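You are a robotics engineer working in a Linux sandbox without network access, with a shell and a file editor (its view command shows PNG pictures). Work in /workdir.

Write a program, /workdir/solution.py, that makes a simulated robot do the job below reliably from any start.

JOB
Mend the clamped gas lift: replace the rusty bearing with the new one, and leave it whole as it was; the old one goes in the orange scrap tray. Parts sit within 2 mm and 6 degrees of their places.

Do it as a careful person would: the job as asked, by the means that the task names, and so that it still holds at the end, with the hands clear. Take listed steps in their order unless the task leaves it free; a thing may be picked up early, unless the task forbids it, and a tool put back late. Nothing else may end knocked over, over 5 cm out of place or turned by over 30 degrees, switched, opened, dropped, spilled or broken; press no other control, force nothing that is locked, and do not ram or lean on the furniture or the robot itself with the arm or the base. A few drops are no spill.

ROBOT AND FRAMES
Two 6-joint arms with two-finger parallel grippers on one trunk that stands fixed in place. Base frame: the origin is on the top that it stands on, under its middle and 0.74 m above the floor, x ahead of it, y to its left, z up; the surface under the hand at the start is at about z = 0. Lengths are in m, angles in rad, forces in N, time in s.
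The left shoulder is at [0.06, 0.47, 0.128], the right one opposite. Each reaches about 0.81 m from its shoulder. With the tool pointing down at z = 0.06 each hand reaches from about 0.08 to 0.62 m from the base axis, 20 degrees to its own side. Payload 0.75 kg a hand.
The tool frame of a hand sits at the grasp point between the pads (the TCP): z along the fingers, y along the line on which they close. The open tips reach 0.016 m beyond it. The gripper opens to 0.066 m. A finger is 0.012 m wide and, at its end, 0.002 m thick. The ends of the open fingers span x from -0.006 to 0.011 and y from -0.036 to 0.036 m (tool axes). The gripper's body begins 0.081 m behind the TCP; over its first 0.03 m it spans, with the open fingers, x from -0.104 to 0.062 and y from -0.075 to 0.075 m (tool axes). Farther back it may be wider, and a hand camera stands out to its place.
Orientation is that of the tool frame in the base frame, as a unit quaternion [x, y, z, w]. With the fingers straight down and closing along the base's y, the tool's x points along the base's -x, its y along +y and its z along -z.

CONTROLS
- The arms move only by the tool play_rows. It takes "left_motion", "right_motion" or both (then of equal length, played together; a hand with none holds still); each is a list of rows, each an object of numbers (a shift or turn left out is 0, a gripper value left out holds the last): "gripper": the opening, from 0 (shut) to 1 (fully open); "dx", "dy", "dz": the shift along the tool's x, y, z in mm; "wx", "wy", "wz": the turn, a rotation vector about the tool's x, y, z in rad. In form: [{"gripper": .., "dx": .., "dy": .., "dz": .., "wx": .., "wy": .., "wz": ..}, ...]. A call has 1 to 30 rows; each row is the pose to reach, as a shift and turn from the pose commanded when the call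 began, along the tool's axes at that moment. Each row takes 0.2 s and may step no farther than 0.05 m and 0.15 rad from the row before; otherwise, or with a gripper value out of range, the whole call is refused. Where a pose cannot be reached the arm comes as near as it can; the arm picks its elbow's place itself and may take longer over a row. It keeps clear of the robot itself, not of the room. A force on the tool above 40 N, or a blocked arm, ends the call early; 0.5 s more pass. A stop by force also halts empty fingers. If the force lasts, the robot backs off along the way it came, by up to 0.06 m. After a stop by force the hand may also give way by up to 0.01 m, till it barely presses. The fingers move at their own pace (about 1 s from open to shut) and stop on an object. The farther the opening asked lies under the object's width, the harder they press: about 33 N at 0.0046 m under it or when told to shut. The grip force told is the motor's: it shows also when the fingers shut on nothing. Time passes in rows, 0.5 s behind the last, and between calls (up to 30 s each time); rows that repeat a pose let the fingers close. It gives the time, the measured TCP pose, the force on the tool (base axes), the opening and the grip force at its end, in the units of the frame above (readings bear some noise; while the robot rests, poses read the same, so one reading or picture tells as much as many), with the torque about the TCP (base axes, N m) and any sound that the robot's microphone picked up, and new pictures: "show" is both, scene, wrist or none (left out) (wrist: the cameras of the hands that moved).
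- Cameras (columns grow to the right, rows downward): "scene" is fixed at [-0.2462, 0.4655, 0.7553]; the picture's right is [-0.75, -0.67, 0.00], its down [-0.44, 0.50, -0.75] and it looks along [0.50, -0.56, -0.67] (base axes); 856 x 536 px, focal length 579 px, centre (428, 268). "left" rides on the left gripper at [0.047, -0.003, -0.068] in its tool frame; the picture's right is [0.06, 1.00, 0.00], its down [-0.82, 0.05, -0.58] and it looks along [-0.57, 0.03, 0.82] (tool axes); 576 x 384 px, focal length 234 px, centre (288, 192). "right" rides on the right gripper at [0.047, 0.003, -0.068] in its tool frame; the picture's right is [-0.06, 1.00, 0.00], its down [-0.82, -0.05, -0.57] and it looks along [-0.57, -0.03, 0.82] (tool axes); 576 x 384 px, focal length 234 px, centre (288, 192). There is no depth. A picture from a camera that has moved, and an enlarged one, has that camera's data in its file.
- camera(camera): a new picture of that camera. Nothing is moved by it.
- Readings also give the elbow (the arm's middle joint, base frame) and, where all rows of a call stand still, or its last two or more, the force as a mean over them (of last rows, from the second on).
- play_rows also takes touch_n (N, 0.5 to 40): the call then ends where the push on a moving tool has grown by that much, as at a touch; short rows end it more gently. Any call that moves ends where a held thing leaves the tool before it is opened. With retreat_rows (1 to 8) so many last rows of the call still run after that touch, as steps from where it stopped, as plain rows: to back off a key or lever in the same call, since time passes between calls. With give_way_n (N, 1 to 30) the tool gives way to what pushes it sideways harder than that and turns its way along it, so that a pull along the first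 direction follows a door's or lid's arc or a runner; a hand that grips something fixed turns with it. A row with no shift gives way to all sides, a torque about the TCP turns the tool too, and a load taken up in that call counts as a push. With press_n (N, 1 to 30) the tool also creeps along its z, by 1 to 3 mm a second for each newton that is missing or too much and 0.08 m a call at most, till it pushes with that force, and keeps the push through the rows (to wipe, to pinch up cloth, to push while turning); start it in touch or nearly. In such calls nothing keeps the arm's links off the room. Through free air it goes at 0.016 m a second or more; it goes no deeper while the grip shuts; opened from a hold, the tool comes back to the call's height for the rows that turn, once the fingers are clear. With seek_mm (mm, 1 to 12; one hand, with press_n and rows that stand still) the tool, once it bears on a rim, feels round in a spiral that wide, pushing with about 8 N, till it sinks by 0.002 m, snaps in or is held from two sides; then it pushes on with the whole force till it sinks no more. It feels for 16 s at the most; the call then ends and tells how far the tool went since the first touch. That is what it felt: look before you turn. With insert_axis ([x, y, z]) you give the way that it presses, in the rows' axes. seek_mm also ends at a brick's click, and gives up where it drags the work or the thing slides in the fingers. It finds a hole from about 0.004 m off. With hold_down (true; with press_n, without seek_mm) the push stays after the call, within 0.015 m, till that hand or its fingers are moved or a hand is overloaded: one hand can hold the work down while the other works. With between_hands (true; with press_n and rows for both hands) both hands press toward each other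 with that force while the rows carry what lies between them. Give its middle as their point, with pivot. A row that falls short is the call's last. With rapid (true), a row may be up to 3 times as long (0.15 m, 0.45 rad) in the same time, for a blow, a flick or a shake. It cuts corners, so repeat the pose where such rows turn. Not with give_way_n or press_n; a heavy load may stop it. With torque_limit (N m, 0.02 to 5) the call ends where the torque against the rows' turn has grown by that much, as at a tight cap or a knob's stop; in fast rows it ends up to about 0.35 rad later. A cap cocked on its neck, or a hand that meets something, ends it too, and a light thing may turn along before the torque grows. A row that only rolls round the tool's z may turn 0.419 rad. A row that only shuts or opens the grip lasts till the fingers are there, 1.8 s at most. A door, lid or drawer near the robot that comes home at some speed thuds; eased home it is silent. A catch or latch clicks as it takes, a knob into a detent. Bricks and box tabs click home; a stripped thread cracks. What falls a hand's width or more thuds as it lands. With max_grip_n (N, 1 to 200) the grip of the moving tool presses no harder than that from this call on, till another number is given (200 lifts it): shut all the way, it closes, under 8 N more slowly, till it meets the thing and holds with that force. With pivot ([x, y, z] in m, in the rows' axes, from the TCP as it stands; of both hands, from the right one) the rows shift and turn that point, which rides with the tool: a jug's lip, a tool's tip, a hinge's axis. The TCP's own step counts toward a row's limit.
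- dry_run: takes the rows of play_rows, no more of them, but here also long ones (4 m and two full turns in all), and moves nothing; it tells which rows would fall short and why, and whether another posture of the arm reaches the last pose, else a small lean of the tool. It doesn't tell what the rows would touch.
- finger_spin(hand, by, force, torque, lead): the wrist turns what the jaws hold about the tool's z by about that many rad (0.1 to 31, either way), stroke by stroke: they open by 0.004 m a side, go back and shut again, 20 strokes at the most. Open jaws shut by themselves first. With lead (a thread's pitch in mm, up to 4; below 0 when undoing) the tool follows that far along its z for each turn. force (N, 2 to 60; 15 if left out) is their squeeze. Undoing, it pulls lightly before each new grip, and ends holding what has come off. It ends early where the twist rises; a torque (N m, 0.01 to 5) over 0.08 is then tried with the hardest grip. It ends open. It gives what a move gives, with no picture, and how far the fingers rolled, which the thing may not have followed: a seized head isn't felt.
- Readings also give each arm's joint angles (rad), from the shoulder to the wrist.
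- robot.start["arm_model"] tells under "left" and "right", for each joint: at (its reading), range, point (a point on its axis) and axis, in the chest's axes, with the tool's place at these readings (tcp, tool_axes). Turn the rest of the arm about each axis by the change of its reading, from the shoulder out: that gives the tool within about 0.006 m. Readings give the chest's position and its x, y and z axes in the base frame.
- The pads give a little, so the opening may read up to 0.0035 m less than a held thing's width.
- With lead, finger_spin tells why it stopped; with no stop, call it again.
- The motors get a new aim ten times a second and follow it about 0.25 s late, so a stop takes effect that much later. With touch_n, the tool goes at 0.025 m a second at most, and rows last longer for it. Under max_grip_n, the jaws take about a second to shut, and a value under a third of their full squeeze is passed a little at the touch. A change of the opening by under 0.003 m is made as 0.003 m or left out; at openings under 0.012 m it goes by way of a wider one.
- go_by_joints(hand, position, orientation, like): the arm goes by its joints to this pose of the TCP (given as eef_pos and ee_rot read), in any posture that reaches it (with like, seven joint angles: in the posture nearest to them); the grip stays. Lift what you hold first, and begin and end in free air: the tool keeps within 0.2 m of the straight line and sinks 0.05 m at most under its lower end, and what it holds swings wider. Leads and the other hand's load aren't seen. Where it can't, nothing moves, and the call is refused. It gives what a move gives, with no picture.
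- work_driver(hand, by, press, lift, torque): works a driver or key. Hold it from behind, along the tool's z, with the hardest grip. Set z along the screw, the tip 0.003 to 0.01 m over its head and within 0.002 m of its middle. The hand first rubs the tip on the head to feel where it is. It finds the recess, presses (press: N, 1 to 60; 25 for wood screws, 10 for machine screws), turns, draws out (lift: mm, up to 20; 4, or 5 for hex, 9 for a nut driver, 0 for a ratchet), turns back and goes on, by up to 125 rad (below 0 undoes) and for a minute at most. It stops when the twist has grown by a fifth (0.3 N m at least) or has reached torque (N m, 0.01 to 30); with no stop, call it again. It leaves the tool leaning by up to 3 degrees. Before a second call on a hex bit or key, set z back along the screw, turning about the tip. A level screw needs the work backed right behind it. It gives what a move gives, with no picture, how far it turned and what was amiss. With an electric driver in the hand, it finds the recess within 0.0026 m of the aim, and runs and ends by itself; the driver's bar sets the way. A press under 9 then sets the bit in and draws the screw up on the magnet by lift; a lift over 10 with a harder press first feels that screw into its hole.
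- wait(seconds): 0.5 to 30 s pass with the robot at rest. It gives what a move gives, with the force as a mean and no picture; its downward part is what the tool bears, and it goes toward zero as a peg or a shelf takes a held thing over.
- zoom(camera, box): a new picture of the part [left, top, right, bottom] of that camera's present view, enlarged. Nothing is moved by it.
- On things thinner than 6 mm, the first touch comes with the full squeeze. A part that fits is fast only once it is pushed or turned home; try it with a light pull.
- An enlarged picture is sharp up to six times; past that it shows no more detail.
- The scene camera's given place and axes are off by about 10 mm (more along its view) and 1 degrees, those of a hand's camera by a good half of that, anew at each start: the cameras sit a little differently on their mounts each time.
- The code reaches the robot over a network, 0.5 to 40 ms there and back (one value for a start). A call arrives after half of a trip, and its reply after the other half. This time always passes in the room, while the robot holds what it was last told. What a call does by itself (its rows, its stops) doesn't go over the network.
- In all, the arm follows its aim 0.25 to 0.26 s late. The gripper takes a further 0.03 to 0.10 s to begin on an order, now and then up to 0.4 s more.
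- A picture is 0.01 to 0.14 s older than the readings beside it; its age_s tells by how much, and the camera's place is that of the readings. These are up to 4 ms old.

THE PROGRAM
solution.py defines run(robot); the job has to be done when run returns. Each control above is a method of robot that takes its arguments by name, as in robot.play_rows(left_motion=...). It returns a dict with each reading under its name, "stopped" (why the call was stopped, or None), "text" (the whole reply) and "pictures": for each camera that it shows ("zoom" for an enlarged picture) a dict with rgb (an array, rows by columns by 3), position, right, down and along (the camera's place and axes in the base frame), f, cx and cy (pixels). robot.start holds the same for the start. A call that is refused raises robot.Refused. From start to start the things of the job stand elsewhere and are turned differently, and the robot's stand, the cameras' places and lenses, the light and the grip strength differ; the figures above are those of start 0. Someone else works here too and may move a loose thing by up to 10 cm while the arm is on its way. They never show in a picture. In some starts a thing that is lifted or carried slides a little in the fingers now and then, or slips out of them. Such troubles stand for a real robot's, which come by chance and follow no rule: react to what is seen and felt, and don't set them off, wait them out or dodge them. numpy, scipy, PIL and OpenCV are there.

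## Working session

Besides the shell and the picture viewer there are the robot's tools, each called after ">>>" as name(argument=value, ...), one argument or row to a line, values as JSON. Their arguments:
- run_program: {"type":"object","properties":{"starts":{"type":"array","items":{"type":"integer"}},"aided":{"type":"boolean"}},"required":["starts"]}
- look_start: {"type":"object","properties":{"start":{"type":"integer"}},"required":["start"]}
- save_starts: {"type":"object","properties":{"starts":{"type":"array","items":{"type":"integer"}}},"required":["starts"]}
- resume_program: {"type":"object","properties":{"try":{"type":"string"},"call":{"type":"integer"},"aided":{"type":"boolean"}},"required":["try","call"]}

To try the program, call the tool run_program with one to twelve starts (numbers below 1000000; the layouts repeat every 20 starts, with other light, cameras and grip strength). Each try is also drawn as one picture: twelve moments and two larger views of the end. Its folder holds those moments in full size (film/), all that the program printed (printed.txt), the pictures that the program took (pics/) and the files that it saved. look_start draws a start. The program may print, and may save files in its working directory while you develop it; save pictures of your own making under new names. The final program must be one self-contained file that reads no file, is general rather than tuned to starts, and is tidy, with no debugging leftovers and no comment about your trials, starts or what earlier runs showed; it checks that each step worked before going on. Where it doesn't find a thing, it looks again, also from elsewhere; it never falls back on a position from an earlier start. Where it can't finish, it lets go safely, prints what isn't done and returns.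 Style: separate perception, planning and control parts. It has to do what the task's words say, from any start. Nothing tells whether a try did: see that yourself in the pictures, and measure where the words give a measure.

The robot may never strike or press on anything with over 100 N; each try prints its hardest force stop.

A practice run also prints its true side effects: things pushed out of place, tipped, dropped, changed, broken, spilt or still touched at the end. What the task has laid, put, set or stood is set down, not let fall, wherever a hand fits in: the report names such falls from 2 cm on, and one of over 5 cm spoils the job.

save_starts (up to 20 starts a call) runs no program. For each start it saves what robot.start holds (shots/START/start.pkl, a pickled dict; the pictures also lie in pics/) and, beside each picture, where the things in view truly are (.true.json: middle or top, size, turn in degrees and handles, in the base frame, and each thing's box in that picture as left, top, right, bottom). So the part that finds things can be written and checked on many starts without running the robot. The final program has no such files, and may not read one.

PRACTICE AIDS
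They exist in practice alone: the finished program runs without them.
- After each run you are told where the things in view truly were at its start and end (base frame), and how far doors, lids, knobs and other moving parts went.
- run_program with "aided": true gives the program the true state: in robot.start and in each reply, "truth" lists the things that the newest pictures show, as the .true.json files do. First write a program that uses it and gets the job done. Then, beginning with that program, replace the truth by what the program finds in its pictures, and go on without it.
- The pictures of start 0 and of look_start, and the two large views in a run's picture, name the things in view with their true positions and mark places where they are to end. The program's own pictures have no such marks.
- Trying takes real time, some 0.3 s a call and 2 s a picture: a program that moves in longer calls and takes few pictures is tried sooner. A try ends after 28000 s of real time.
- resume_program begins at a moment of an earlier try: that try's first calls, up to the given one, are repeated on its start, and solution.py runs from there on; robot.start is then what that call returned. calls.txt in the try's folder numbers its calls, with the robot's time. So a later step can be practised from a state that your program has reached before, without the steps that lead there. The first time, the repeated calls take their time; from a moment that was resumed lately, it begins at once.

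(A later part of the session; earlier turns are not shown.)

```bash
cd /workdir; cat src/30_plan*
```

```text
# ---------------------------------------------------------------------------------------------------------
# Planning
# ---------------------------------------------------------------------------------------------------------

PITCH = np.radians(30)        # of the fingers from the upright
FLAT_PITCH = np.radians(40)   # reaches farther, and keeps the camera off what stands ahead
BACK_PITCH = np.radians(-35)  # with which a toppled part is set down; the tube needs more
TUBE_PITCH = np.radians(-50)
LEAST_SWING = np.radians(20)  # between hand and arm, seen from above: the wrist's roll ends short of none
CRUISE = 0.25                 # the height at which hands and loads pass over the lift
TUCK = 0.3                    # the distance from the shoulder at which a hand swings round it
NEAREST_BERTH = 0.28          # from the shoulder
REACH = 0.65                  # from the shoulder
FULL_OPENING = 66 * MM
LIMB_RADIUS = 0.04


def ahead(axes):
    """The level direction in which the fingers lean."""
    return unit(np.cross(UP, axes[:, 1]))


def pitch_of(axes):
    return np.arctan2(axes[:, 2] @ ahead(axes), -axes[2, 2])


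def tool_axes(azimuth, pitch=PITCH):
    """Fingers pointing down and leaning toward azimuth, the camera on top."""
    z = np.sin(pitch) * heading(azimuth) - np.cos(pitch) * UP
    x = np.cos(pitch) * heading(azimuth) + np.sin(pitch) * UP
    return np.column_stack([x, np.cross(z, x), z])


class Chain:
    """The kinematics of one arm, from the model that the robot tells."""

    def __init__(self, side, model, chest):
        self.side = side
        self.used = [i for i, axis in enumerate(model["axis"]) if np.linalg.norm(axis) > 0.5]
        self.at = np.array(model["at"])[self.used]
        self.limits = np.array(model["range"])[self.used]
        self.points = np.array(model["point"])[self.used] + chest
        self.directions = unit(np.array(model["axis"])[self.used])
        self.tcp = np.array(model["tcp"]) + chest
        self.axes = Rotation.from_matrix(np.array(model["tool_axes"]).T).as_matrix()
        self.shoulder = self.points[0]
        self.inward = -np.sign(self.shoulder[1])

    def forward(self, angles):
        """The TCP, the tool's axes, the Jacobian and the joints' places."""
        rotation, shift, points, directions = np.eye(3), np.zeros(3), [], []
        for point, direction, angle in zip(self.points, self.directions, angles - self.at):
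            points.append(rotation @ point + shift)
            directions.append(rotation @ direction)
            step = turn(direction * angle)
            shift = shift + rotation @ (point - step @ point)
            rotation = rotation @ step
        tcp = rotation @ self.tcp + shift
        points, directions = np.array(points), np.array(directions)
        return tcp, rotation @ self.axes, np.vstack([np.cross(directions, tcp - points).T, directions.T]), points

    def inverse(self, tcp, axes, seed):
        """The joint angles near seed for a pose, and by how much they miss it."""
        angles, weights = np.array(seed, float), np.array([1, 1, 1, 0.2, 0.2, 0.2])
        for _ in range(60):
            now, now_axes, jacobian, _ = self.forward(angles)
            miss = weights * np.concatenate([tcp - now, turn_of(axes @ now_axes.T)])
            if np.linalg.norm(miss) < 2e-6:
                break
            jacobian = jacobian * weights[:, None]
            step = np.linalg.solve(jacobian.T @ jacobian + 1e-5 * np.eye(6), jacobian.T @ miss)
            angles = np.clip(angles + step * min(1, 0.3 / np.abs(step).max()), *self.limits.T)
        return angles, float(np.linalg.norm(miss))

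    def azimuth(self, point):
        return float(np.arctan2(point[1] - self.shoulder[1], point[0] - self.shoulder[0]))

    def swing(self, point, axes):
        """The angle from the arm to the hand, seen from above."""
        return wrap(self.azimuth(self.shoulder + ahead(axes)) - self.azimuth(point))

    def stance(self, point, pitch=PITCH):
        """The usual axes of the tool at a point."""
        return tool_axes(self.azimuth(point) + self.inward * LEAST_SWING, pitch)

    def rod_stance(self, tip):
        return self.stance(tip, FLAT_PITCH if self.side == "left" else PITCH)

    def polar(self, point, axes):
        return np.array([apart(point, self.shoulder), self.azimuth(point), point[2], self.swing(point, axes),
                         pitch_of(axes)])

    def pose(self, distance, azimuth, z, swing, pitch=PITCH):
        return at_height(self.shoulder + distance * heading(azimuth), z), tool_axes(azimuth + swing, pitch)

    def tucked(self, azimuth, z=CRUISE):
        """A pose with the arm drawn in, turned by azimuth from straight ahead toward the other arm."""
        return self.pose(TUCK, self.inward * azimuth, z, self.inward * LEAST_SWING)

    def posture(self, tcp, axes):
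        """The joint angles for a pose with the elbow up and the wrist bent down, and by how much they miss it."""
        swing = self.inward * self.swing(tcp, axes)
        seed = [self.inward * self.azimuth(tcp), 0.2, 1.2, 0.2 * np.sign(swing), 1.1, wrap(np.pi - swing)]
        return self.inverse(tcp, axes, seed)

    def reaches(self, point, axes):
        """Whether a pose lies well within the joints' ranges and away from the stretched wrist."""
        angles, miss = self.posture(point - axes @ FINGER_CORNER, axes)
        return miss < 1e-4 and np.abs(self.limits.T - angles).min() > 0.04 and angles[4] > 0.2

    def slack(self, angles):
        """How far each joint sags behind its command, and how far friction holds it back."""
        joints = self.forward(angles)[3]
        shoulder = 0.0015 + 0.084 * apart(joints[4], joints[0]) ** 2
        return (np.array([0, -shoulder, -0.008, 0.0023 * np.sign(angles[3]), -0.0015, 0]),
                np.array([0.0022, 0.0035 + 0.52 * shoulder, 0.0088, 0.0035, 0.0045, 0.002]))

    def route(self, start, goal):
        """Poses from one polar pose to another: up first, and round the shoulder with the arm drawn in."""
        corners = [start, np.array([*start[:2], goal[2], *start[3:]])]
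        if abs(goal[1] - start[1]) > 0.5:
            corners += [np.array([TUCK, end[1], goal[2], end[3], PITCH]) for end in (start, goal)]
        corners.append(goal)
        poses = []
        for a, b in zip(corners, corners[1:]):
            change = b - a
            length = np.linalg.norm(change[:3] * [1, max(a[0], b[0]), 1])
            count = int(max(length / 0.03, abs(change[1] + change[3]) / 0.12, abs(change[4]) / 0.06)) + 1
            poses += [self.pose(*(a + change * k / count)) for k in range(1, count + 1)]
        return poses


class Lean:
    """How far a tool truly leans from its reading in any posture, as follows from the postures that were measured.

    The lean is taken to come from an offset in each joint and in the tool's mount, and a little from elsewhere."""

    def __init__(self, chain):
        self.chain, self.measured, self.weights = chain, [], []

    def sources(self, angles):
        _, axes, jacobian, _ = self.chain.forward(angles)
        return angles, np.hstack([jacobian[3:5], 0.5 * axes[:2]])

    @staticmethod
    def likeness(a, b):
        return a[1] @ b[1].T + 0.1 * np.exp(-2 * np.sum((a[0] - b[0]) ** 2)) * np.eye(2)

    def learn(self, angles, skew):
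        self.measured = [(sources, lean) for sources, lean in self.measured
                         if np.linalg.norm(sources[0] - angles) > 0.3]
        self.measured.append((self.sources(angles), turn_of(skew)[:2]))
        sources, leans = zip(*self.measured)
        gram = np.block([[self.likeness(a, b) for b in sources] for a in sources])
        self.weights = np.linalg.solve(gram + 0.002 * np.eye(len(gram)), np.concatenate(leans)).reshape(-1, 2)

    def skew(self, angles):
        """The rotation from the tool's axes as read to its true ones."""
        here, lean = self.sources(angles), np.zeros(3)
        for (sources, _), weight in zip(self.measured, self.weights):
            lean[:2] += self.likeness(here, sources) @ weight
        return turn(lean)


def hand_points(opening):
    """Points on the fingers, and on the gripper's body and the camera, in the tool frame."""
    fingers = [FINGER_CORNER + [x, side * (opening / 2 + y), -back]
               for back in np.array([0, 6, 12, 20, 32, 50]) * MM for side in (-1, 1)
               for x in np.linspace(-0.165 * back, FINGER_TIP_WIDTH + 0.3 * back, 3)
               for y in (0, 2 * MM + 0.3 * back)]
    rail = [(x, y, -0.075) for x in (-0.025, 0, 0.025) for y in np.linspace(-0.075, 0.075, 9)]
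    housing = [(x, y, -0.095) for x in np.linspace(-0.104, -0.04, 5) for y in np.linspace(-0.03, 0.03, 5)]
    camera = [(x, y, -0.06) for x in (0.04, 0.065) for y in (-0.025, 0, 0.025)]
    return np.array(fingers), np.array(rail + housing + camera)


def clearance(points, obstacles):
    """The least gap between some points and some obstacles, which are upright cylinders: x, y, radius and top."""
    beside = apart(points[:, None], obstacles[:, :3]) - obstacles[:, 2]
    return np.maximum(beside, points[:, 2:] - obstacles[:, 3]).min(initial=1)


def room(chain, point, axes, opening, obstacles):
    """The room round the fingers, and round the rest of the hand and the forearm: none at 0, enough from 1."""
    fingers, body = (point + (points - FINGER_CORNER) @ axes.T for points in hand_points(opening))
    wrist = point - np.linspace(0.13, 0.22, 5)[:, None] * axes[:, 2]
    forearm = wrist[-1] + np.linspace(0, 0.14, 7)[:, None] * (0.35 * UP - heading(chain.azimuth(wrist[-1])))
    limb = clearance(np.vstack([wrist, forearm]), obstacles) - LIMB_RADIUS
    return clearance(fingers, obstacles) / (5 * MM), min(clearance(body, obstacles), limb) / (20 * MM)


def rank_stances(chain, point, opening, obstacles, shunned, normal):
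    """The axes with which a hand can work at a point, each after its cost, the best first.

    The best ones are unlike the shunned ones, and close along the level line of a face with the given normal."""
    stances = []
    for swing, side, pitch in product(np.arange(LEAST_SWING, 2.1, np.radians(5)), (1, -1), (PITCH, FLAT_PITCH)):
        axes = tool_axes(chain.azimuth(point) + side * chain.inward * swing, pitch)
        fingers, body = room(chain, point, axes, opening, obstacles)
        if body > 0.3 and chain.reaches(point, axes) and chain.reaches(at_height(point, CRUISE), axes):
            crowding = max(1 - fingers, 0) + 2 * max(1 - body, 0)
            awkwardness = 0.15 * swing + 0.1 * (side < 0) + 0.8 * (pitch != PITCH)
            tried = sum(axes[:, 1] @ other[:, 1] > np.cos(0.25) for other in shunned)
            stances.append((crowding + awkwardness + 0.5 * tried + 2 * abs(normal @ axes[:, 1]), axes))
    return sorted(stances, key=lambda stance: stance[0])


class Bench:
    """What is known of the table and of the things on it."""

    def __init__(self):
        self.tips, self.levels = {}, {}  # the rod's tip and the table's height, as each side's hand measures them
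        self.stack = {part: part.seat for part in COVERS + (RUSTY,)}  # what is on the rod, and how far over its tip
        self.loose = {}  # the tops of the parts that are off the rod
        self.plate = self.board = self.tray = self.table = None
        self.leaflet = np.zeros((0, 3))

    def seated(self, part):
        return self.stack.get(part) == part.seat

    def note_on_rod(self, side, part, top):
        """Notes how high a part is on the rod: in its seat, unless its top is clearly seen elsewhere."""
        height = top[2] - self.tips[side][2]
        self.stack[part] = part.seat if abs(height - part.seat) < part.doubt else height
        self.loose.pop(part, None)

    def obstacles(self, side, but=None):
        """What stands on the table, as upright cylinders: x, y, radius and top."""
        tip, level = self.tips.get(side, self.tips["left"]), self.levels.get(side, 0)
        rows = [TRUNK, (*tip[:2], 0.026 if TUBE in self.stack else 0.015, level + ROD_HEIGHT + CAP.seat)]
        rows += [(*peg[:2], radius * MM, self.board.place[2] + top * MM) for radius, top in ((7, 12), (3, 20))
                 for peg in self.board.place + PEGS @ self.board.axes.T]
        rows += [(*top[:2], part.radius, top[2]) for part, top in self.loose.items() if part is not but]
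        rows += [(*point[:2], 0.01, point[2]) for point in self.leaflet]
        boxes = [(tip, self.plate.axes, PLATE_SIZE, PLATE_HEIGHT), (tip, self.plate.axes, CLAMP_SIZE, CLAMP_HEIGHT)]
        if self.tray:
            boxes.append((self.tray.place, self.tray.axes, TRAY_SIZE, TRAY_HEIGHT))
        for middle, axes, size, height in boxes:
            edge = Outline.rectangle(size, 0).placed(middle, axes).points[::2]
            rows += [(*point[:2], 2 * MM, level + height) for point in edge]
        return np.array(rows)

    def berths(self, part, chains, pitch):
        """Spots of bare table where a part can wait with room for the hands of some arms, the best first.

        The tall tube waits out of the way beside the trunk, all else in the open before a shoulder."""
        (grid, bare), obstacles = self.table, self.obstacles(chains[0].side, part)
        wish, caution = chains[0].shoulder + [0.38, 0, 0], 1.3 if len(chains) == 1 else 0.6
        if part is TUBE and pitch == PITCH:
            wish = chains[0].tucked(1.75)[0]
        free = ndimage.distance_transform_edt(np.pad(bare, 1))[1:-1, 1:-1] * apart(grid[0, 0], grid[0, 1])
        spots = grid[::2, ::2][free[::2, ::2] > (part.radius if pitch == PITCH else part.height) + 0.014 * caution]
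        for chain in chains:
            spots = spots[(apart(spots, chain.shoulder) > NEAREST_BERTH) & (apart(spots, chain.shoulder) < REACH)]
        gaps = (apart(spots[:, None], obstacles[:, :3]) - obstacles[:, 2]).min(1)
        spots = spots[gaps > part.radius + 0.023 * caution]
        for spot in spots[np.argsort(apart(spots, wish))]:
            near = obstacles[apart(obstacles[:, :3], spot) < 0.3]
            poses = [(chain, at_height(spot, z), chain.stance(spot, each)) for chain in chains
                     for z, each in {(part.hang, PITCH), (part.hang, pitch), (CRUISE, PITCH)}]
            if (all(min(room(*pose, part.opening, near)) > caution for pose in poses)
                    and all(chain.reaches(point, axes) for chain, point, axes in poses)):
                yield at_height(spot, self.levels[chains[0].side])

    def lookout(self, chain, place):
        """The pose at the cruising height that comes nearest over a place with room for the hand."""
        azimuth = chain.inward * np.clip(chain.inward * chain.azimuth(place), -0.8, 1.7)
        for distance in np.linspace(np.clip(apart(place, chain.shoulder), NEAREST_BERTH, REACH), NEAREST_BERTH, 10):
            pose = chain.pose(distance, azimuth, CRUISE, chain.inward * LEAST_SWING)
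            if chain.reaches(*pose) and min(room(chain, *pose, FULL_OPENING, self.obstacles(chain.side))) > 1:
                break
        return pose

    def haunts(self, chain, part):
        """The places round which an arm looks for a loose part, from where it was last outward."""
        last = self.loose[part]
        places = [chain.pose(distance, chain.inward * azimuth, 0, 0)[0] for distance, azimuth in
                  ((TUCK, -0.5), (0.5, 0), (TUCK, 0.3), (TUCK, 1), (0.5, 0.7), (0.5, 1.3), (TUCK, 1.7))]
        return [last] + sorted(places, key=lambda place: apart(place, last))
```

```bash
cd /workdir; cat src/40_arm*
```

```text
# ---------------------------------------------------------------------------------------------------------
# Control
# ---------------------------------------------------------------------------------------------------------

TOUCH_FORCE = 13  # what the joints' friction alone doesn't show
PRESS_FORCE = 28  # drives the cap home


class Arm:
    """One arm. Its poses are those of the point between the lowest corners of the two pads."""

    def __init__(self, robot, side):
        self.robot, self.side = robot, side
        self.chain = Chain(side, robot.start["arm_model"][side], np.array(robot.start["chest position"]))
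        self.lean = Lean(self.chain)
        self.bias = np.zeros(3)
        self.load, self.hang, self.width = None, 0.0, 0.0  # the held part, its reach under the pads and its width
        self.partner, self.parked = None, True
        self.gains, self.heard = None, ""
        self.take(robot.start)
        self.commanded = self.tcp, self.read_axes
        view = View(robot.start["pictures"][side])
        self.told_mount = self.read_axes.T @ (view.position - self.tcp), self.read_axes.T @ view.axes
        self.mount = self.told_mount

    def take(self, reply):
        self.tcp = np.array(reply[self.side + "_eef_pos"])
        self.read_axes = Rotation.from_quat(reply[self.side + "_ee_rot"]).as_matrix()
        self.angles = np.array(reply[self.side + "_joint angles"])[self.chain.used]
        self.opening = reply[self.side + "_grip_width"]
        self.push = reply[self.side + "_ft_force"][2]
        self.heard += reply.get("heard") or ""

    @property
    def axes(self):
        return self.lean.skew(self.angles) @ self.read_axes

    @property
    def point(self):
        return self.tcp + self.axes @ FINGER_CORNER

    @property
    def eye(self):
        return self.tcp + self.axes @ self.mount[0]

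    def look(self, middle=None, half=None):
        """A view from the hand, of everything or of what lies within half of middle, with the camera's true pose."""
        if middle is None:
            view = View(self.robot.camera(camera=self.side)["pictures"][self.side], self.gains)
        else:
            reply = self.robot.zoom(camera=self.side, box=self.box(middle, half))
            view = View(reply["pictures"]["zoom"], self.gains)
        self.read_axes = view.axes @ self.told_mount[1].T
        self.tcp = view.position - self.read_axes @ self.told_mount[0]
        view.position, view.axes = self.eye, self.axes @ self.mount[1]
        return view

    def box(self, middle, half):
        told = self.robot.start["pictures"][self.side]
        local = (self.axes.T @ (middle - self.tcp) - self.mount[0]) @ self.mount[1]
        size, depth = np.array(told["rgb"].shape[1::-1], float), max(local[2], 0.02)
        reach = size / 2 * np.clip(2 * told["f"] * half / depth / size[1], 1 / 6, 1)
        pixel = np.clip(np.array([told["cx"], told["cy"]]) + told["f"] * local[:2] / depth, reach, size - reach)
        return np.concatenate([pixel - reach, pixel + reach]).tolist()

    def calibrate(self):
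        """Measures the camera's colour cast on the table, and its place on the hand against the fingers."""
        self.gains = self.look().balance()
        view = self.look(self.point, 0.042)
        fingers = find_fingers(view, self.tcp, self.axes, self.opening)
        if fingers.share > 0.6:
            self.mount = fingers.axes.T @ (view.position - fingers.place), fingers.axes.T @ view.axes
        return fingers.share > 0.6

    def level(self, up, point):
        """Learns that what seems to be the direction up is upright; gives where a point seen just now then is."""
        change = turn(np.cross(up, UP))
        self.lean.learn(self.angles, change @ self.lean.skew(self.angles))
        return self.tcp + change @ (point - self.tcp)

    def rows(self, poses):
        tcp, axes = self.commanded
        return [dict(zip(("dx", "dy", "dz", "wx", "wy", "wz"),
                         np.concatenate([axes.T @ (p - tcp) / MM, turn_of(axes.T @ a)]).tolist())) for p, a in poses]

    def play(self, poses, opening=None, **options):
        """Sends poses of the TCP as rows."""
        rows = self.rows(poses)
        if opening is not None:
            rows = [dict(row, gripper=float(np.clip(opening / FULL_OPENING, 0, 1))) for row in rows]
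        reply = self.robot.play_rows(**{self.side + "_motion": rows}, **options)
        self.take(reply)
        self.commanded = poses[-1]
        trouble = reply["stopped"] or next((name for name in reply if "out of reach" in name), None)
        if self.load and self.opening < self.width - 7 * MM or "left the tool" in (trouble or ""):
            self.load, trouble = None, "it has slipped out of the fingers"
        if trouble:
            self.commanded = self.tcp, self.read_axes
            self.swing_to(self.point, self.axes)
            raise Mishap(trouble)

    def command(self, point, axes, angles, friction=0.0, lead=1.0):
        """The pose to ask for, so that the soft joints come to a pose; and their angles there."""
        tcp, read_axes = point - axes @ FINGER_CORNER, self.lean.skew(angles).T @ axes
        goal, _ = self.chain.inverse(tcp, read_axes, angles)
        sag, drag = self.chain.slack(goal)
        extra = self.chain.forward(goal)[2] @ (sag + lead * drag * np.clip((goal - angles) * friction, -1, 1))
        weight = self.load.sag * UP if self.load else 0
        return (tcp + self.bias + weight + extra[:3], turn(extra[3:]) @ read_axes), goal

    def swing_to(self, point, axes):
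        """Goes to a pose by the joints, through free air."""
        (tcp, read_axes), angles = self.command(point, axes, self.chain.posture(point, axes)[0])
        like = np.zeros(7)
        like[self.chain.used] = angles
        try:
            self.take(self.robot.go_by_joints(hand=self.side, position=tcp.tolist(), like=like.tolist(),
                                              orientation=Rotation.from_matrix(read_axes).as_quat().tolist()))
        except self.robot.Refused as refusal:
            raise Mishap(str(refusal)) from refusal
        self.commanded = tcp, read_axes

    def follow(self, path, opening=None, lead=1.0):
        """Goes through poses, leading each joint by its friction while it moves."""
        angles, _ = self.chain.inverse(self.tcp, self.read_axes, self.angles)
        poses = [self.commanded]
        for point, axes in path:
            pose, angles = self.command(point, axes, angles, len(path) / 0.0012, lead)
            poses += self.steps(poses[-1], pose)
        poses += [poses[-1], self.command(*path[-1], angles)[0]]
        for first in range(1, len(poses), 30):
            self.play(poses[first:first + 30], opening)

    @staticmethod
    def steps(start, end, shift=0.045, angle=0.14):
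        """Poses that lead from one pose to another in steps no longer than shift and angle."""
        rotation = turn_of(end[1] @ start[1].T)
        count = int(max(np.linalg.norm(end[0] - start[0]) / shift, np.linalg.norm(rotation) / angle)) + 1
        return [(start[0] + (end[0] - start[0]) * k, turn(rotation * k) @ start[1])
                for k in np.arange(1, count + 1) / count]

    def move(self, point, axes, step=0.025, opening=None, lead=1.0):
        """Goes straight to a pose."""
        self.follow(self.steps((self.point, self.axes), (point, axes), step, 0.1), opening, lead)

    def settle(self, point, axes, level=0.8 * MM, height=MM, step=0.015, opening=None):
        """Goes to a pose and corrects until it is within level and height of it, more gently after an overshoot."""
        lead = 1.0
        for _ in range(8):
            before = point - self.point
            self.move(point, axes, step, opening, lead)
            miss = point - self.point
            if self.push > 1.5 * TOUCH_FORCE and miss[2] < 0:
                raise Mishap("something is in the way")
            if miss @ before < -0.5 * before @ before:
                lead *= 0.75
            else:
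                self.bias += np.clip(0.7 * miss - 0.35 * np.clip(miss, -1.5 * MM, 1.5 * MM), -3 * MM, 3 * MM)
                self.bias = np.clip(self.bias, -12 * MM, 12 * MM)
            if np.hypot(*miss[:2]) < level and abs(miss[2]) < height:
                break
        if np.linalg.norm(miss) > max(4 * MM, 2 * height):
            raise Mishap("the hand doesn't get to its place")

    def sink(self, point, axes, stride, lag=4.5 * MM, force=TOUCH_FORCE):
        """Goes down to a point, stride by stride; tells whether it got there, held up by less than lag and force."""
        for z in np.append(np.arange(self.point[2] - stride, point[2] + MM, -stride), point[2]):
            self.move(at_height(point, z), axes, step=max(stride / 5, 1.5 * MM))
            if self.point[2] - z > lag + (self.load.sag if self.load else 0) or self.push > force:
                return False
            self.bias += 0.4 * np.clip(at_height(point - self.point, 0), -MM, MM)
        return True

    def can_reach(self, point, axes):
        """Whether the robot lets the hand come down to a pose, with some room to spare toward the shoulder."""
        point = point - 0.015 * heading(self.chain.azimuth(point)) - 8 * MM * UP
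        poses = [self.command(p, axes, self.chain.posture(p, axes)[0])[0] for p in (point + 0.1 * UP, point)]
        text = self.robot.dry_run(**{self.side + "_motion": self.rows(poses)})["text"]
        return "fall short" not in text or (self.must_flip(point, axes) and "another posture" in text)

    def must_flip(self, point, axes):
        return self.chain.swing(point, axes) * self.chain.swing(self.point, self.axes) < 0

    def fly(self, point, axes, opening=None):
        """Goes to the cruising height over a point."""
        height = CRUISE + (max(self.hang - 0.02, 0) if self.load else 0)
        goal = self.chain.polar(at_height(point, height), axes)
        if self.must_flip(point, axes):
            start = self.chain.polar(self.point, self.axes)
            aloft = np.array([TUCK, start[1], height, np.sign(start[3]) * LEAST_SWING, PITCH])
            self.follow(self.chain.route(start, aloft))
            self.swing_to(*self.chain.pose(*aloft[:3], -aloft[3]))
        self.follow(self.chain.route(self.chain.polar(self.point, self.axes), goal), opening)

    def park(self):
        """Withdraws to the arm's own side."""
        if not self.parked:
            self.fly(*self.chain.tucked(0))
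            self.parked = True

    def travel(self, point, axes, opening=None):
        """Goes to the cruising height over a point, once the other arm is out of the way."""
        self.partner.park()
        self.parked = False
        self.fly(point, axes, opening)

    def best_stance(self, point, opening, obstacles, shunned=(), normal=UP):
        """The cost of the best way for the hand to work at a point, and its axes; these are None if there is none."""
        stances = rank_stances(self.chain, point, opening, obstacles, shunned, normal)
        return next(((cost, axes) for cost, axes in stances if self.can_reach(point, axes)), (np.inf, None))

    def grip(self, part):
        self.play([self.commanded] * 4, 0, max_grip_n=part.squeeze)
        self.load, self.hang, self.width = part, part.hang, self.opening

    def release(self, opening):
        """Stops pushing and opens the fingers where they are."""
        self.load = None
        self.play([self.commanded] * 2, opening)
        self.move(self.point, self.axes)
```

```bash
cd /workdir; cat src/45_scout*
```

```text
# ---------------------------------------------------------------------------------------------------------
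# Scouting
# ---------------------------------------------------------------------------------------------------------

class Scout:
    """Takes the hands' cameras to where they can find things, and notes on the bench what they show."""

    def __init__(self, robot, bench):
        self.robot, self.bench = robot, bench

    # The fixed things

    def overviews(self, arm):
        """Wide views: from the scene camera, then from a hand on its way round its shoulder."""
        yield View(self.robot.start["pictures"]["scene"])
        yield View(self.robot.camera(camera="scene")["pictures"]["scene"])
        yield from self.look_round(arm, (0.7, 1.1, 0.3))

    @staticmethod
    def look_round(arm, azimuths):
        for azimuth in azimuths:
            arm.travel(*arm.chain.tucked(azimuth))
            yield arm.look()

    def spot(self, arm, find, name):
        for view in self.overviews(arm):
            sighting = find(view)
            if sighting:
                return sighting
        raise Mishap(f"the {name} can't be found")

    @staticmethod
    def wake(arm):
        """Turns a hand into its working posture at its own side, and calibrates its camera."""
        arm.partner.park()
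        point, axes = arm.chain.tucked(0, LEAFLET_HEIGHT + 0.07)
        arm.swing_to(point, axes)
        for z in (0.12, 0.18, 0.08):
            arm.move(at_height(point, z), axes, opening=FULL_OPENING)
            if arm.calibrate():
                return
        raise Mishap(f"the {arm.side} camera doesn't show the fingers")

    def level_on_board(self, arm, axes):
        """Levels a hand, just over the board, against the board's face."""
        bench = self.bench
        yaws = turn_of(bench.board.axes)[2] + np.radians(range(-8, 9, 2))
        for _ in range(3):
            arm.move(bench.board.place + 0.08 * UP, axes, opening=FULL_OPENING)
            board = find_rectangle(arm.look(), bench.board.place, BOARD_SIZE, 0.025, yaws)
            if board.share < 0.7:
                return False
            bench.board = board._replace(place=arm.level(board.axes[:, 2], board.place))
            bench.levels[arm.side] = bench.board.place[2] - BOARD_HEIGHT
            if tilt_of(board.axes) < np.radians(1):
                return True
        return False

    def measure_board(self, arm):
        bench = self.bench
        bench.board = self.spot(arm, find_board, "peg board")
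        for _ in range(3):
            arm.travel(bench.board.place, arm.chain.stance(bench.board.place))
            bench.board = find_board(arm.look(), bench.board.place, 0.2) or bench.board
            _, axes = arm.best_stance(bench.board.place + 0.08 * UP, FULL_OPENING, bench.obstacles(arm.side))
            if axes is not None:
                arm.travel(bench.board.place, axes)
                if self.level_on_board(arm, axes):
                    return
        raise Mishap("the peg board can't be measured")

    def level_on_lift(self, arm, tip):
        """Levels a hand, just over the whole lift, against the line from its plate to its cap."""
        tube = self.sight(arm, TUBE, tip + TUBE.seat * UP, 5 * MM, 20 * MM)
        cap = tube and self.sight(arm, CAP, tube.place + (CAP.seat - TUBE.seat) * UP, 3 * MM, 3 * MM)
        if not cap:
            return False
        foot = cap.place - (CAP.seat + ROD_HEIGHT - PLATE_HEIGHT) * UP
        plate = find_rectangle(arm.look(foot, 0.11), foot, PLATE_SIZE, 0.035, np.radians(range(0, 180, 3)))
        if plate.share < 0.4:
            return False
        up, self.bench.plate = unit(cap.place - plate.place), plate
        self.bench.tips[arm.side] = arm.level(up, cap.place) - CAP.seat * UP
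        return up[2] > np.cos(np.radians(1))

    def measure_lift(self, arm, tip):
        """Finds the rod's tip under the cap, near tip, and levels the hand there."""
        axes = arm.chain.rod_stance(tip)
        back = -0.05 * ahead(axes)
        arm.travel(tip + back, axes, FULL_OPENING)
        for _ in range(7):
            patch = find_patch(arm.look(tip, 0.07), CAP.paint, tip + CAP.seat * UP, 0.07, np.pi * CAP.radius ** 2)
            if patch:
                tip = at_height(patch.place, tip[2])
            if patch and apart(tip, arm.eye) < 6 * MM:
                if self.level_on_lift(arm, tip):
                    self.bench.levels.setdefault(arm.side, self.bench.tips[arm.side][2] - ROD_HEIGHT)
                    return
                tip = self.bench.tips.get(arm.side, tip)
            arm.move(at_height(tip + (arm.point - arm.eye if patch else 2 * back), CRUISE + 0.015), axes)
        raise Mishap(f"the {arm.side} hand can't measure the lift")

    def survey(self, left, right):
        """Calibrates both hands, and finds the lift, the board, the leaflet and the bare table."""
        bench = self.bench
        self.wake(left)
        self.measure_lift(left, self.spot(left, find_lift, "lift").place)
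        views = [left.look(), *self.look_round(left, (1.1, 0.5))]
        self.wake(right)
        self.measure_board(right)
        bench.loose[NEW] = bench.board.place + NEW.height * UP
        views += self.look_round(right, (-0.2, 0.4, 1.2))
        self.measure_lift(right, bench.tips["left"])
        bench.table, bench.leaflet = map_table(views + [right.look()])

    def approach_tray(self, arm):
        """Brings a hand over the middle of the tray; gives the middle of its floor and the hand's axes there."""
        bench, level = self.bench, self.bench.levels[arm.side]
        bench.tray = bench.tray or self.spot(arm, find_tray, "scrap tray")
        arm.travel(*bench.lookout(arm.chain, bench.tray.place - 0.1 * heading(arm.chain.azimuth(bench.tray.place))))
        bench.tray = find_tray(arm.look(), bench.tray.place, 0.25, 0.06) or self.spot(arm, find_tray, "scrap tray")
        _, axes = arm.best_stance(at_height(bench.tray.place, level + TRAY_FLOOR), RUSTY.opening,
                                  bench.obstacles(arm.side, RUSTY))
        if axes is None:
            raise Mishap("the hand doesn't fit into the tray")
        arm.travel(bench.tray.place, axes)
        for _ in range(3):
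            tray = self.look_into_tray(arm, axes)
            if tray is None or apart(tray.place, arm.point) > 0.04:
                break
            bench.tray = tray
            if apart(tray.place, arm.point) < 8 * MM:
                return at_height(tray.place, level + TRAY_FLOOR), axes
        raise Mishap("the tray isn't where it was")

    def look_into_tray(self, arm, axes):
        arm.move(at_height(self.bench.tray.place, self.bench.levels[arm.side] + 0.075), axes)
        return find_tray(arm.look(), self.bench.tray.place, 0.2, 0.06)

    # The parts

    @staticmethod
    def sight(arm, part, guess, search, depth, turns=UPRIGHT):
        """A part's top within search of guess and within depth of its height; or None."""
        size = max(part.radius, part.height / 2) if turns is LYING else part.radius
        return find_part(arm.look(guess, size + search + 3 * MM), part, guess, search, depth, turns)

    def hover(self, arm, part, top, axes, depth, turns=UPRIGHT):
        """Brings the open fingers just over a part's top, and sights it from there."""
        arm.settle(top + 0.015 * UP, axes, 2 * MM, 3 * MM, 0.025, part.opening)
        seen = self.sight(arm, part, top, 8 * MM, depth, turns)
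        if seen is None:
            raise Mishap("it isn't where it should be")
        return seen

    def hover_on_rod(self, arm, part):
        """Hovers over the topmost part on the rod, and notes its height; gives its top."""
        tip = self.bench.tips[arm.side]
        top = self.hover(arm, part, tip + self.bench.stack[part] * UP, arm.chain.rod_stance(tip), 6 * MM).place
        self.bench.note_on_rod(arm.side, part, top)
        return top

    def look_on_rod(self, arm, part):
        """Notes whether a part is the topmost on the rod, and how high."""
        tip = self.bench.tips[arm.side]
        axes = arm.chain.rod_stance(tip)
        arm.travel(tip, axes, part.opening)
        arm.move(tip + (part.mouth + 0.015) * UP, axes)
        seen = self.sight(arm, part, tip + (part.seat + part.mouth) / 2 * UP, 8 * MM,
                          (part.mouth - part.seat) / 2 + 2 * MM)
        self.bench.stack.pop(part, None)
        if seen:
            self.bench.note_on_rod(arm.side, part, seen.place)

    def check_grip(self, arm):
        """Where the held part's top is from the pads' corners, in the tool frame."""
        seen = self.sight(arm, arm.load, arm.point + arm.load.hold * UP, 9 * MM, 5 * MM)
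        if seen is None:
            raise Mishap("it doesn't sit squarely in the fingers")
        return arm.axes.T @ (seen.place - arm.point)

    def locate(self, arm, part, near, within):
        """A loose part within some distance of near, however it lies, as the hand sees it from where it is."""
        level = self.bench.levels[arm.side]
        near = at_height(near, level + part.height)
        view = arm.look(near, within + part.radius)
        seen = []
        for guess in spot_part(view, part, near, within):
            poses = [(guess, 5 * MM, 25 * MM, turns) for turns in ([UPRIGHT, UPTURNED] if part.underside else [LEANING])]
            poses.append((view.on_level(guess, level + 2 * part.radius), 0.6 * part.height + 4 * MM, 15 * MM, LYING))
            for top, search, depth, turns in poses:
                found = self.sight(arm, part, top, search, depth, turns)
                if found and found.place[2] > top[2] - 0.015:
                    if found.share > CLEAR_SHARE:
                        return found
                    seen.append(found)
        return clearest(seen)

    def look_over(self, arm, part, near):
        arm.travel(*self.bench.lookout(arm.chain, near), FULL_OPENING)
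        return self.locate(arm, part, near if apart(near, arm.point) < 0.15 else arm.point, 0.25)

    def search(self, arm, part):
        """Finds a loose part: where it was last, else with both hands all over the table. Or None."""
        for finder in (arm, arm.partner):
            for near in self.bench.haunts(finder.chain, part):
                seen = self.look_over(finder, part, near)
                if seen and apart(seen.place, finder.point) > 0.06:
                    seen = self.look_over(finder, part, seen.place)
                if seen and seen.share > FAIR_SHARE:
                    self.bench.loose[part] = seen.place
                    return seen
        return None
```

```bash
cd /workdir; cat src/50_job*; cat dev/dbg.py; cat dev/e17.py; cat dev/ed.py
```

```text
# ---------------------------------------------------------------------------------------------------------
# The job
# ---------------------------------------------------------------------------------------------------------

ATTEMPTS = 8


class Job:
    def __init__(self, robot):
        self.robot = robot
        self.left, self.right = Arm(robot, "left"), Arm(robot, "right")
        self.left.partner, self.right.partner = self.right, self.left
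        self.bench = Bench()
        self.scout = Scout(robot, self.bench)
        self.shunned = []  # the axes with which a hand has failed to pick up the present part
        self.missed = set()  # the parts for which a whole search has been in vain

    @property
    def busy(self):
        return self.right if self.left.parked else self.left

    # Taking hold

    @staticmethod
    def grasp(arm, part, top, axes, hold, flush):
        """Takes hold of a part, hold under its top; flush says that the pads feel their way to what it lies on."""
        goal = top - hold * UP - MM * ahead(axes)
        if arm.sink(goal - (0.012 if flush else -2 * MM) * UP, axes, max(3.5 * MM, hold / 4)):
            arm.settle(goal, axes, step=5 * MM)
        elif arm.point[2] > goal[2] + 7 * MM:
            raise Mishap("something is in the way")
        else:
            goal[2] = arm.point[2]
            arm.settle(goal + 2.5 * MM * UP, axes, height=1.5 * MM)
            arm.move(goal - 2.5 * MM * UP, axes, 2 * MM)
        arm.grip(part)
        if not -(9 * MM if part is TUBE else 6 * MM) < arm.opening - 2 * part.radius < 2 * MM:
            arm.release(part.opening)
            raise Mishap("the fingers missed it")
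        return goal

    def take_off(self, arm, part):
        """Draws a part off the rod."""
        bench = self.bench
        tip = bench.tips[arm.side]
        axes = arm.chain.rod_stance(tip)
        arm.travel(tip, axes)
        top = self.scout.hover_on_rod(arm, part)
        if part is CAP and RUSTY in bench.stack and list(bench.loose) == [NEW]:
            tip = bench.tips[arm.side] = top - CAP.seat * UP
            bench.stack[CAP] = CAP.seat
        top[2] = (top[2] + 2 * (tip[2] + bench.stack[part])) / 3
        goal = self.grasp(arm, part, top, axes, part.hold, part is BRASS and bench.seated(part))
        if part is RING:
            self.part_from_washer(arm, goal, axes)
        del bench.stack[part]
        arm.move(at_height(goal, tip[2] + part.hang + 0.012), axes, 8 * MM if part is TUBE else 4 * MM)
        self.scout.check_grip(arm)

    def part_from_washer(self, arm, seat, axes):
        """Lifts the ring to the rod's end, and puts it back if the washer under it has come along."""
        arm.move(seat + 0.02 * UP, axes, 4 * MM)
        top = arm.point + arm.axes @ self.scout.check_grip(arm)
        if shows_washer_under(arm.look(top, 0.02), top):
            arm.sink(seat, axes, 7 * MM)
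            arm.release(RING.opening)
            raise Mishap("the washer clings to it")

    def choose_hand(self, arm, part, point, normal):
        """The arm and the axes with which a loose part is best picked up; the other arm only if it does far better."""
        (cost, axes), (other_cost, other_axes) = (
            each.best_stance(point, part.opening, self.bench.obstacles(each.side, part), self.shunned, normal)
            for each in (arm, arm.partner))
        if axes is None and other_axes is None:
            raise Mishap("no hand reaches it")
        return (arm, axes) if cost < other_cost + 2 else (arm.partner, other_axes)

    def pick_up(self, arm, part, found):
        """Picks up a loose part, with this arm if that goes well; gives how it is turned in the hand."""
        turns = turns_like(found.axes)
        hold = 1.4 * part.radius if turns is LYING else part.hold
        arm, axes = self.choose_hand(arm, part, found.place - hold * UP, found.axes[:, 2])
        self.shunned.append(axes)
        arm.travel(found.place, axes)
        arm.move(found.place + 0.06 * UP, axes)
        seen = self.scout.sight(arm, part, found.place, 0.03, 0.02, turns)
        if seen is None:
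            raise Mishap("it isn't where it should be")
        seen = self.scout.hover(arm, part, seen.place, axes, 8 * MM, turns)
        goal = self.grasp(arm, part, seen.place, axes, hold, part.hang == 0 and turns is not LYING)
        del self.bench.loose[part]
        arm.move(goal + 0.025 * UP, axes, 5 * MM)
        self.shunned.clear()
        if turns is LYING or turns is UPTURNED:
            arm.hang = np.hypot(part.radius, part.height / 2) + 0.015
            return turns
        return turns_like(seen.axes) if np.isclose(pitch_of(axes), PITCH) else LEANING

    def fetch(self, arm, part):
        """Takes a part from wherever it is, squarely and the right way up.

        One that is out of reach is handed over by way of the table, one that leans is first laid flat, and one
        that has toppled is set down on its far side until it stands."""
        if part in self.bench.stack:
            return self.take_off(arm, part)
        for _ in range(ATTEMPTS):
            found = self.scout.search(arm, part)
            if found is None:
                return self.miss(part)
            turns = self.pick_up(arm, part, found)
            if turns is LYING or turns is UPTURNED:
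                self.lay_aside(self.busy, pitch=TUBE_PITCH if part is TUBE else BACK_PITCH)
            elif arm.partner.load:
                self.lay_aside(arm.partner, arm)
            elif turns is LEANING:
                self.lay_aside(arm)
            else:
                return None
        raise Mishap("it doesn't come to stand")

    def miss(self, part):
        """Gives a part up that has twice not been found."""
        if part in self.missed:
            raise Failure(f"the {part.name} can't be found")
        self.missed.add(part)
        del self.bench.loose[part]
        raise Mishap("it isn't on the table")

    # Letting go

    def set_down(self, arm, spot, axes, leave):
        """Lowers the held part until the surface near spot bears it, lets go, and rises into the axes leave.

        Gives the part as it is then seen standing there, or None."""
        part = arm.load
        arm.settle(spot + (arm.hang + 0.015) * UP, axes, 3 * MM, 2 * MM, 0.025)
        if arm.sink(spot - 0.025 * UP, axes, 3.5 * MM):
            raise Mishap("nothing bears it there")
        top = self.bench.loose[part] = arm.point + (part.height - part.hang) * UP
        arm.release(part.opening)
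        arm.move(top + 0.03 * UP, leave, 0.01)
        seen = self.scout.sight(arm, part, top, 10 * MM, 10 * MM)
        if seen:
            self.bench.loose[part] = seen.place
        return seen

    def lay_aside(self, arm, *others, pitch=PITCH):
        """Sets the held part down on the table with some pitch of the hand, within reach of other arms too."""
        part = arm.load
        for spot in islice(self.bench.berths(part, [each.chain for each in (arm,) + others], pitch), 40):
            axes = arm.chain.stance(spot)
            if arm.can_reach(spot + part.hang * UP, axes):
                arm.travel(spot, axes)
                if pitch != PITCH:
                    arm.move(spot + (arm.hang + 0.04) * UP, axes)
                return self.set_down(arm, spot, arm.chain.stance(spot, pitch), axes)
        raise Failure(f"there is no free spot for the {part.name}")

    @staticmethod
    def press_home(arm, seat, axes):
        """Presses the cap on until it snaps, by aiming the soft arm well under its seat."""
        for depth in (0.028, 0.05):
            arm.sink(seat - depth * UP, axes, 5 * MM, depth, PRESS_FORCE)
            arm.move(seat, axes, 5 * MM)
            if "snap" in arm.heard:
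                return
        raise Mishap("it doesn't snap on")

    def thread(self, arm):
        """Lowers the held part over the rod, down to its seat."""
        part, tip = arm.load, self.bench.tips[arm.side]
        axes = arm.chain.rod_stance(tip)
        arm.travel(tip, axes)
        arm.heard = ""
        held = axes @ self.scout.check_grip(arm)
        arm.settle(tip + (part.height + 8 * MM) * UP - held, axes, 1.5 * MM, 3 * MM)
        if part is TUBE and not arm.sink(tip + (part.mouth + 8 * MM) * UP - held, axes, 15 * MM, 8 * MM):
            raise Mishap("it doesn't go over the cylinder")
        for shift in np.array([(0, 0, 0), (0, 0, 0), (0, 1, 0), (0, -1, 0), (1, 0, 0), (-1, 0, 0)]) * MM:
            aim = tip + shift - axes @ self.scout.check_grip(arm)
            arm.settle(aim + (part.mouth + 3 * MM) * UP, axes, 0.5 * MM, 1.8 * MM, 3 * MM)
            arm.sink(aim + (part.mouth - 8 * MM - part.sag) * UP, axes, 3.7 * MM, 5.5 * MM)
            if arm.point[2] < aim[2] + part.mouth - 2.5 * MM:
                break
        else:
            raise Mishap("it doesn't go on the rod")
        if part is CAP:
            self.press_home(arm, aim + part.seat * UP, axes)
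        else:
            arm.sink(aim + (part.seat - 3 * MM) * UP, axes, 7 * MM, 7 * MM)
        self.bench.stack[part] = part.seat
        arm.release(part.opening)

    # The steps

    def survey(self, _):
        self.scout.survey(self.left, self.right)

    def remove(self, part):
        self.fetch(self.right, part)
        if not self.lay_aside(self.right):
            del self.bench.loose[part]
            raise Mishap("it isn't where it was set down")

    def scrap(self, part):
        arm = self.left
        self.fetch(arm, part)
        floor, axes = self.scout.approach_tray(arm)
        self.set_down(arm, floor, axes, axes)
        tray, seen = self.scout.look_into_tray(arm, axes), self.scout.locate(arm, part, floor, 0.04)
        if not (tray and seen and apart(tray.place, seen.place) < min(TRAY_SIZE) / 2):
            raise Mishap("it isn't in the tray")

    def mount(self, part):
        if not self.bench.seated(part):
            self.fetch(self.right, part)
            self.thread(self.right)
            self.scout.hover_on_rod(self.right, part)
        if not self.bench.seated(part):
            raise Mishap("it doesn't sit in its place")

    def withdraw(self, _):
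        self.busy.park()

    def recover(self, part):
        """After a mishap, gets the hand free and empty, and notes what has become of the part."""
        arm, bench = self.busy, self.bench
        arm.bias = np.zeros(3)
        if arm.load:
            self.lay_aside(arm)
        elif part and part not in bench.loose:
            bench.loose[part] = at_height(arm.point, bench.levels[arm.side] + part.height)
            arm.release(part.opening)
            self.scout.look_on_rod(arm, part)

    def persist(self, name, step, part):
        """Does a step, beginning again after each mishap."""
        for attempt in range(ATTEMPTS):
            try:
                if attempt:
                    self.recover(part)
                return step(part)
            except (Mishap, self.robot.Refused) as mishap:
                print(f"Trying to {name}: {mishap}")
        raise Failure(f"{ATTEMPTS} attempts have failed")

    def give_up(self):
        """Sets down what the hand holds, right under it if it gets nowhere else, and withdraws."""
        arm = self.busy
        with suppress(Failure, Mishap, self.robot.Refused):
            if arm.load:
                self.lay_aside(arm)
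        with suppress(Mishap, self.robot.Refused):
            if arm.load:
                arm.sink(at_height(arm.point, -0.02), arm.axes, 5 * MM)
                arm.release(FULL_OPENING)
            arm.park()

    def run(self):
        steps = ([("find the things", self.survey, None)]
                 + [(f"take off the {part.name}", self.remove, part) for part in COVERS]
                 + [(f"put the {RUSTY.name} into the tray", self.scrap, RUSTY)]
                 + [(f"put on the {part.name}", self.mount, part) for part in (NEW,) + COVERS[::-1]]
                 + [("withdraw the hands", self.withdraw, None)])
        for done, step in enumerate(steps):
            try:
                self.persist(*step)
            except Failure as failure:
                self.give_up()
                print(f"Stopped: {failure}. Not done: {', '.join(name for name, _, _ in steps[done:])}.")
                return
        print("The lift is mended, and the rusty bearing lies in the tray.")


def run(robot):
    Job(robot).run()


# ===== debugging hooks =====
import json, time, traceback
from PIL import Image
np.set_printoptions(precision=3,suppress=True,linewidth=200)
N=[0]; LAST={}; DEPTH=[0]; STEP=['']
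def mm(v): return (np.asarray(v)*1e3).round(1)
LOG=open('log.txt','w',buffering=1)
_print=print
def say(*a): _print('%6.1f #%d'%(LAST.get('t',0),LAST.get('n',0)),' '*DEPTH[0],*a,file=LOG)
def print(*a): say('PRINT',*a); _print('%.0f'%LAST.get('t',0),*a)
def keep(name,view,point=np.zeros(3)):
    N[0]+=1; n=f'{N[0]:03d}_{name}'
    Image.fromarray(view.rgb.astype('u1')).save(n+'.png',compress_level=1)
    json.dump(dict(position=view.position.tolist(),right=view.axes[:,0].tolist(),down=view.axes[:,1].tolist(),along=view.axes[:,2].tolist(),f=view.focal,cx=view.middle[0],cy=view.middle[1],point=point.tolist(),gains=view.gains.tolist()),open(n+'.json','w'))
def show(x):
    if isinstance(x,Sighting): return f'<{mm(x.place)} tilt {np.degrees(np.arccos(min(1,x.axes[2,2]))):.1f} sh {x.share:.2f}>'
    if isinstance(x,Part): return x.name
    if isinstance(x,Arm): return x.side
    if isinstance(x,np.ndarray): return str(mm(x)) if x.shape==(3,) else ('az%.0f/%.0f'%tuple(np.degrees([np.arctan2(*ahead(x)[1::-1]),pitch_of(x)])) if x.shape==(3,3) else (str(mm(x).tolist()) if x.ndim==2 and x.shape[1]==3 and len(x)<6 else ''))
    if isinstance(x,(bool,np.bool_)) or x is None: return str(x)
    if isinstance(x,float): return '%.3f'%x
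    if type(x) is tuple: return ' '.join(map(show,x))
    return ''
def trace(owner,name,enter=False,args=True):
    fn=owner[name] if isinstance(owner,dict) else getattr(owner,name)
    def w(*a,**k):
        s=' '.join(filter(None,map(show,a))) if args else ''
        if enter:
            say(name.upper(),s); DEPTH[0]+=1; old=STEP[0]; STEP[0]=name+''.join('_'+x.name.split()[0] for x in a if isinstance(x,Part))
        try: r=fn(*a,**k)
        finally:
            if enter: DEPTH[0]-=1; STEP[0]=old
        if not enter or r is not None: say(name,'' if enter else s,'->',show(r))
        return r
    if isinstance(owner,dict): owner[name]=w
    else: setattr(owner,name,w)
for n in 'shows_washer_under find_part find_rectangle find_patch find_lift spot_part find_fingers'.split(): trace(globals(),n,args=n=='find_part')
for n in 'take_off pick_up fetch set_down lay_aside thread remove scrap mount recover give_up'.split(): trace(Job,n,True)
for n in 'measure_board measure_lift approach_tray look_on_rod look_over search locate hover'.split(): trace(Scout,n,True)
trace(Arm,'best_stance'); trace(Bench,'seated'); trace(Scout,'check_grip')
_look=Arm.look
def look(s,*a):
    v=_look(s,*a); keep(STEP[0],v,s.point); say(f'pic {N[0]} at',mm(s.point)); return v
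Arm.look=look
_settle=Arm.settle
def settle(s,p,*a,**k):
    TRAIL[:]=[mm(p-s.point).tolist()]
    try: _settle(s,p,*a,**k)
    finally: say('settle',len(TRAIL)-1,str(TRAIL).replace(',','').replace("'",''),'bias',mm(s.bias))
TRAIL=[]
_move=Arm.move
def move(s,p,*a,**k):
    _move(s,p,*a,**k); TRAIL.append(mm(p-s.point).tolist()+['F%.0f'%s.push])
Arm.move=move
Arm.settle=settle
_sink=Arm.sink
def sink(s,p,*a,**k):
    TRAIL[:]=[]; r=_sink(s,p,*a,**k); say('sink',r,str(TRAIL).replace(',','').replace("'",''),'off',mm(s.point-p),'at',mm(s.point),'F',LAST.get(s.side+'_ft_force')); return r
Arm.sink=sink
_grip=Arm.grip
def grip(s,*a,**k):
    _grip(s,*a,**k); say('grip',mm(s.opening),LAST[s.side+'_grip_force'],'at',mm(s.point))
Arm.grip=grip
_level=Arm.level
def level(s,*a):
    b=np.degrees(turn_of(s.lean.skew(s.angles))); r=_level(s,*a); say('level',b,'->',np.degrees(turn_of(s.lean.skew(s.angles)))); return r
Arm.level=level
import pickle
_survey=Scout.survey
def survey(s,l,r):
    _survey(s,l,r); b=s.bench
    pickle.dump(dict(tips=b.tips,levels=b.levels,board=tuple(b.board),plate=tuple(b.plate),table=b.table,leaflet=b.leaflet,model=s.robot.start['arm_model'],chest=s.robot.start['chest position']),open('bench.pkl','wb'))
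Scout.survey=survey
class Spy:
    def __init__(s,r): s.r=r; s.start=r.start; s.Refused=r.Refused; s.seen={}
    def __getattr__(s,name):
        def call(**k):
            r=getattr(s.r,name)(**k); n=LAST.get('n',0)+1
            LAST.update({a:b for a,b in r.items() if a not in('pictures','truth')}); LAST['n']=n
            odd={a:b for a,b in r.items() if (a=='stopped' and b) or 'sound' in a or 'reach' in a or 'heard' in a}
            if odd and name!='dry_run': say('!!',name,odd)
            for t in r.get('truth',None) or []:
                if 'centre' in t:
                    key=(t['name'],); sig=(*t['centre'],t['tilt']); old=s.seen.setdefault(key,[])
                    if sig not in old[-2:]: old.append(sig); say('      T',t['name'],t['centre'],'tilt',t['tilt'])
            return r
        return call
_run=run
def run(robot):
    try: _run(Spy(robot))
    except Exception: say(traceback.format_exc()); print('EXC',STEP[0],traceback.format_exc()[-250:])
    print('END cpu',round(time.process_time()))


TODO={NEW,STEEL,RING,BRASS,RUSTY}
def spoil(bench,arm):
    part=arm.load
    if part not in TODO: return
    TODO.remove(part); tip=bench.tips[arm.side]
    rng=np.random.default_rng(int(tip[0]*1e6)+len(TODO)); ax=arm.chain.rod_stance(tip)
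    p=tip+rng.uniform(.008,.05)*heading(rng.uniform(0,6.3))
    arm.travel(tip,ax); arm.move(at_height(p,tip[2]+.02),ax); arm.load=None
    arm.play([arm.commanded]*6,part.opening+.01); arm.load=part; say('DROPPED',part.name,mm(arm.point-tip))
    arm.play([arm.commanded]*8,0)
_thread=Job.thread
def thread(s,arm): spoil(s.bench,arm); _thread(s,arm)
Job.thread=thread
_tray=Scout.approach_tray
def tray(s,arm): spoil(s.bench,arm); return _tray(s,arm)
Scout.approach_tray=tray
def sub(f,a,b,n=1):
    s=open(f).read(); assert s.count(a)>=1,(f,a); open(f,'w').write(s.replace(a,b) if n==0 else s.replace(a,b,n))
def between(f,a,b,new):
    s=open(f).read(); i=s.index(a); j=s.index(b,i) if b else len(s); open(f,'w').write(s[:i]+new+s[j:])
B,S,P,A,J=['/workdir/src/'+n for n in '10_base.py 20_see.py 30_plan.py 40_arm.py 50_job.py'.split()]
D='/workdir/dev/dbg.py'; C='/workdir/src/45_scout.py'
```

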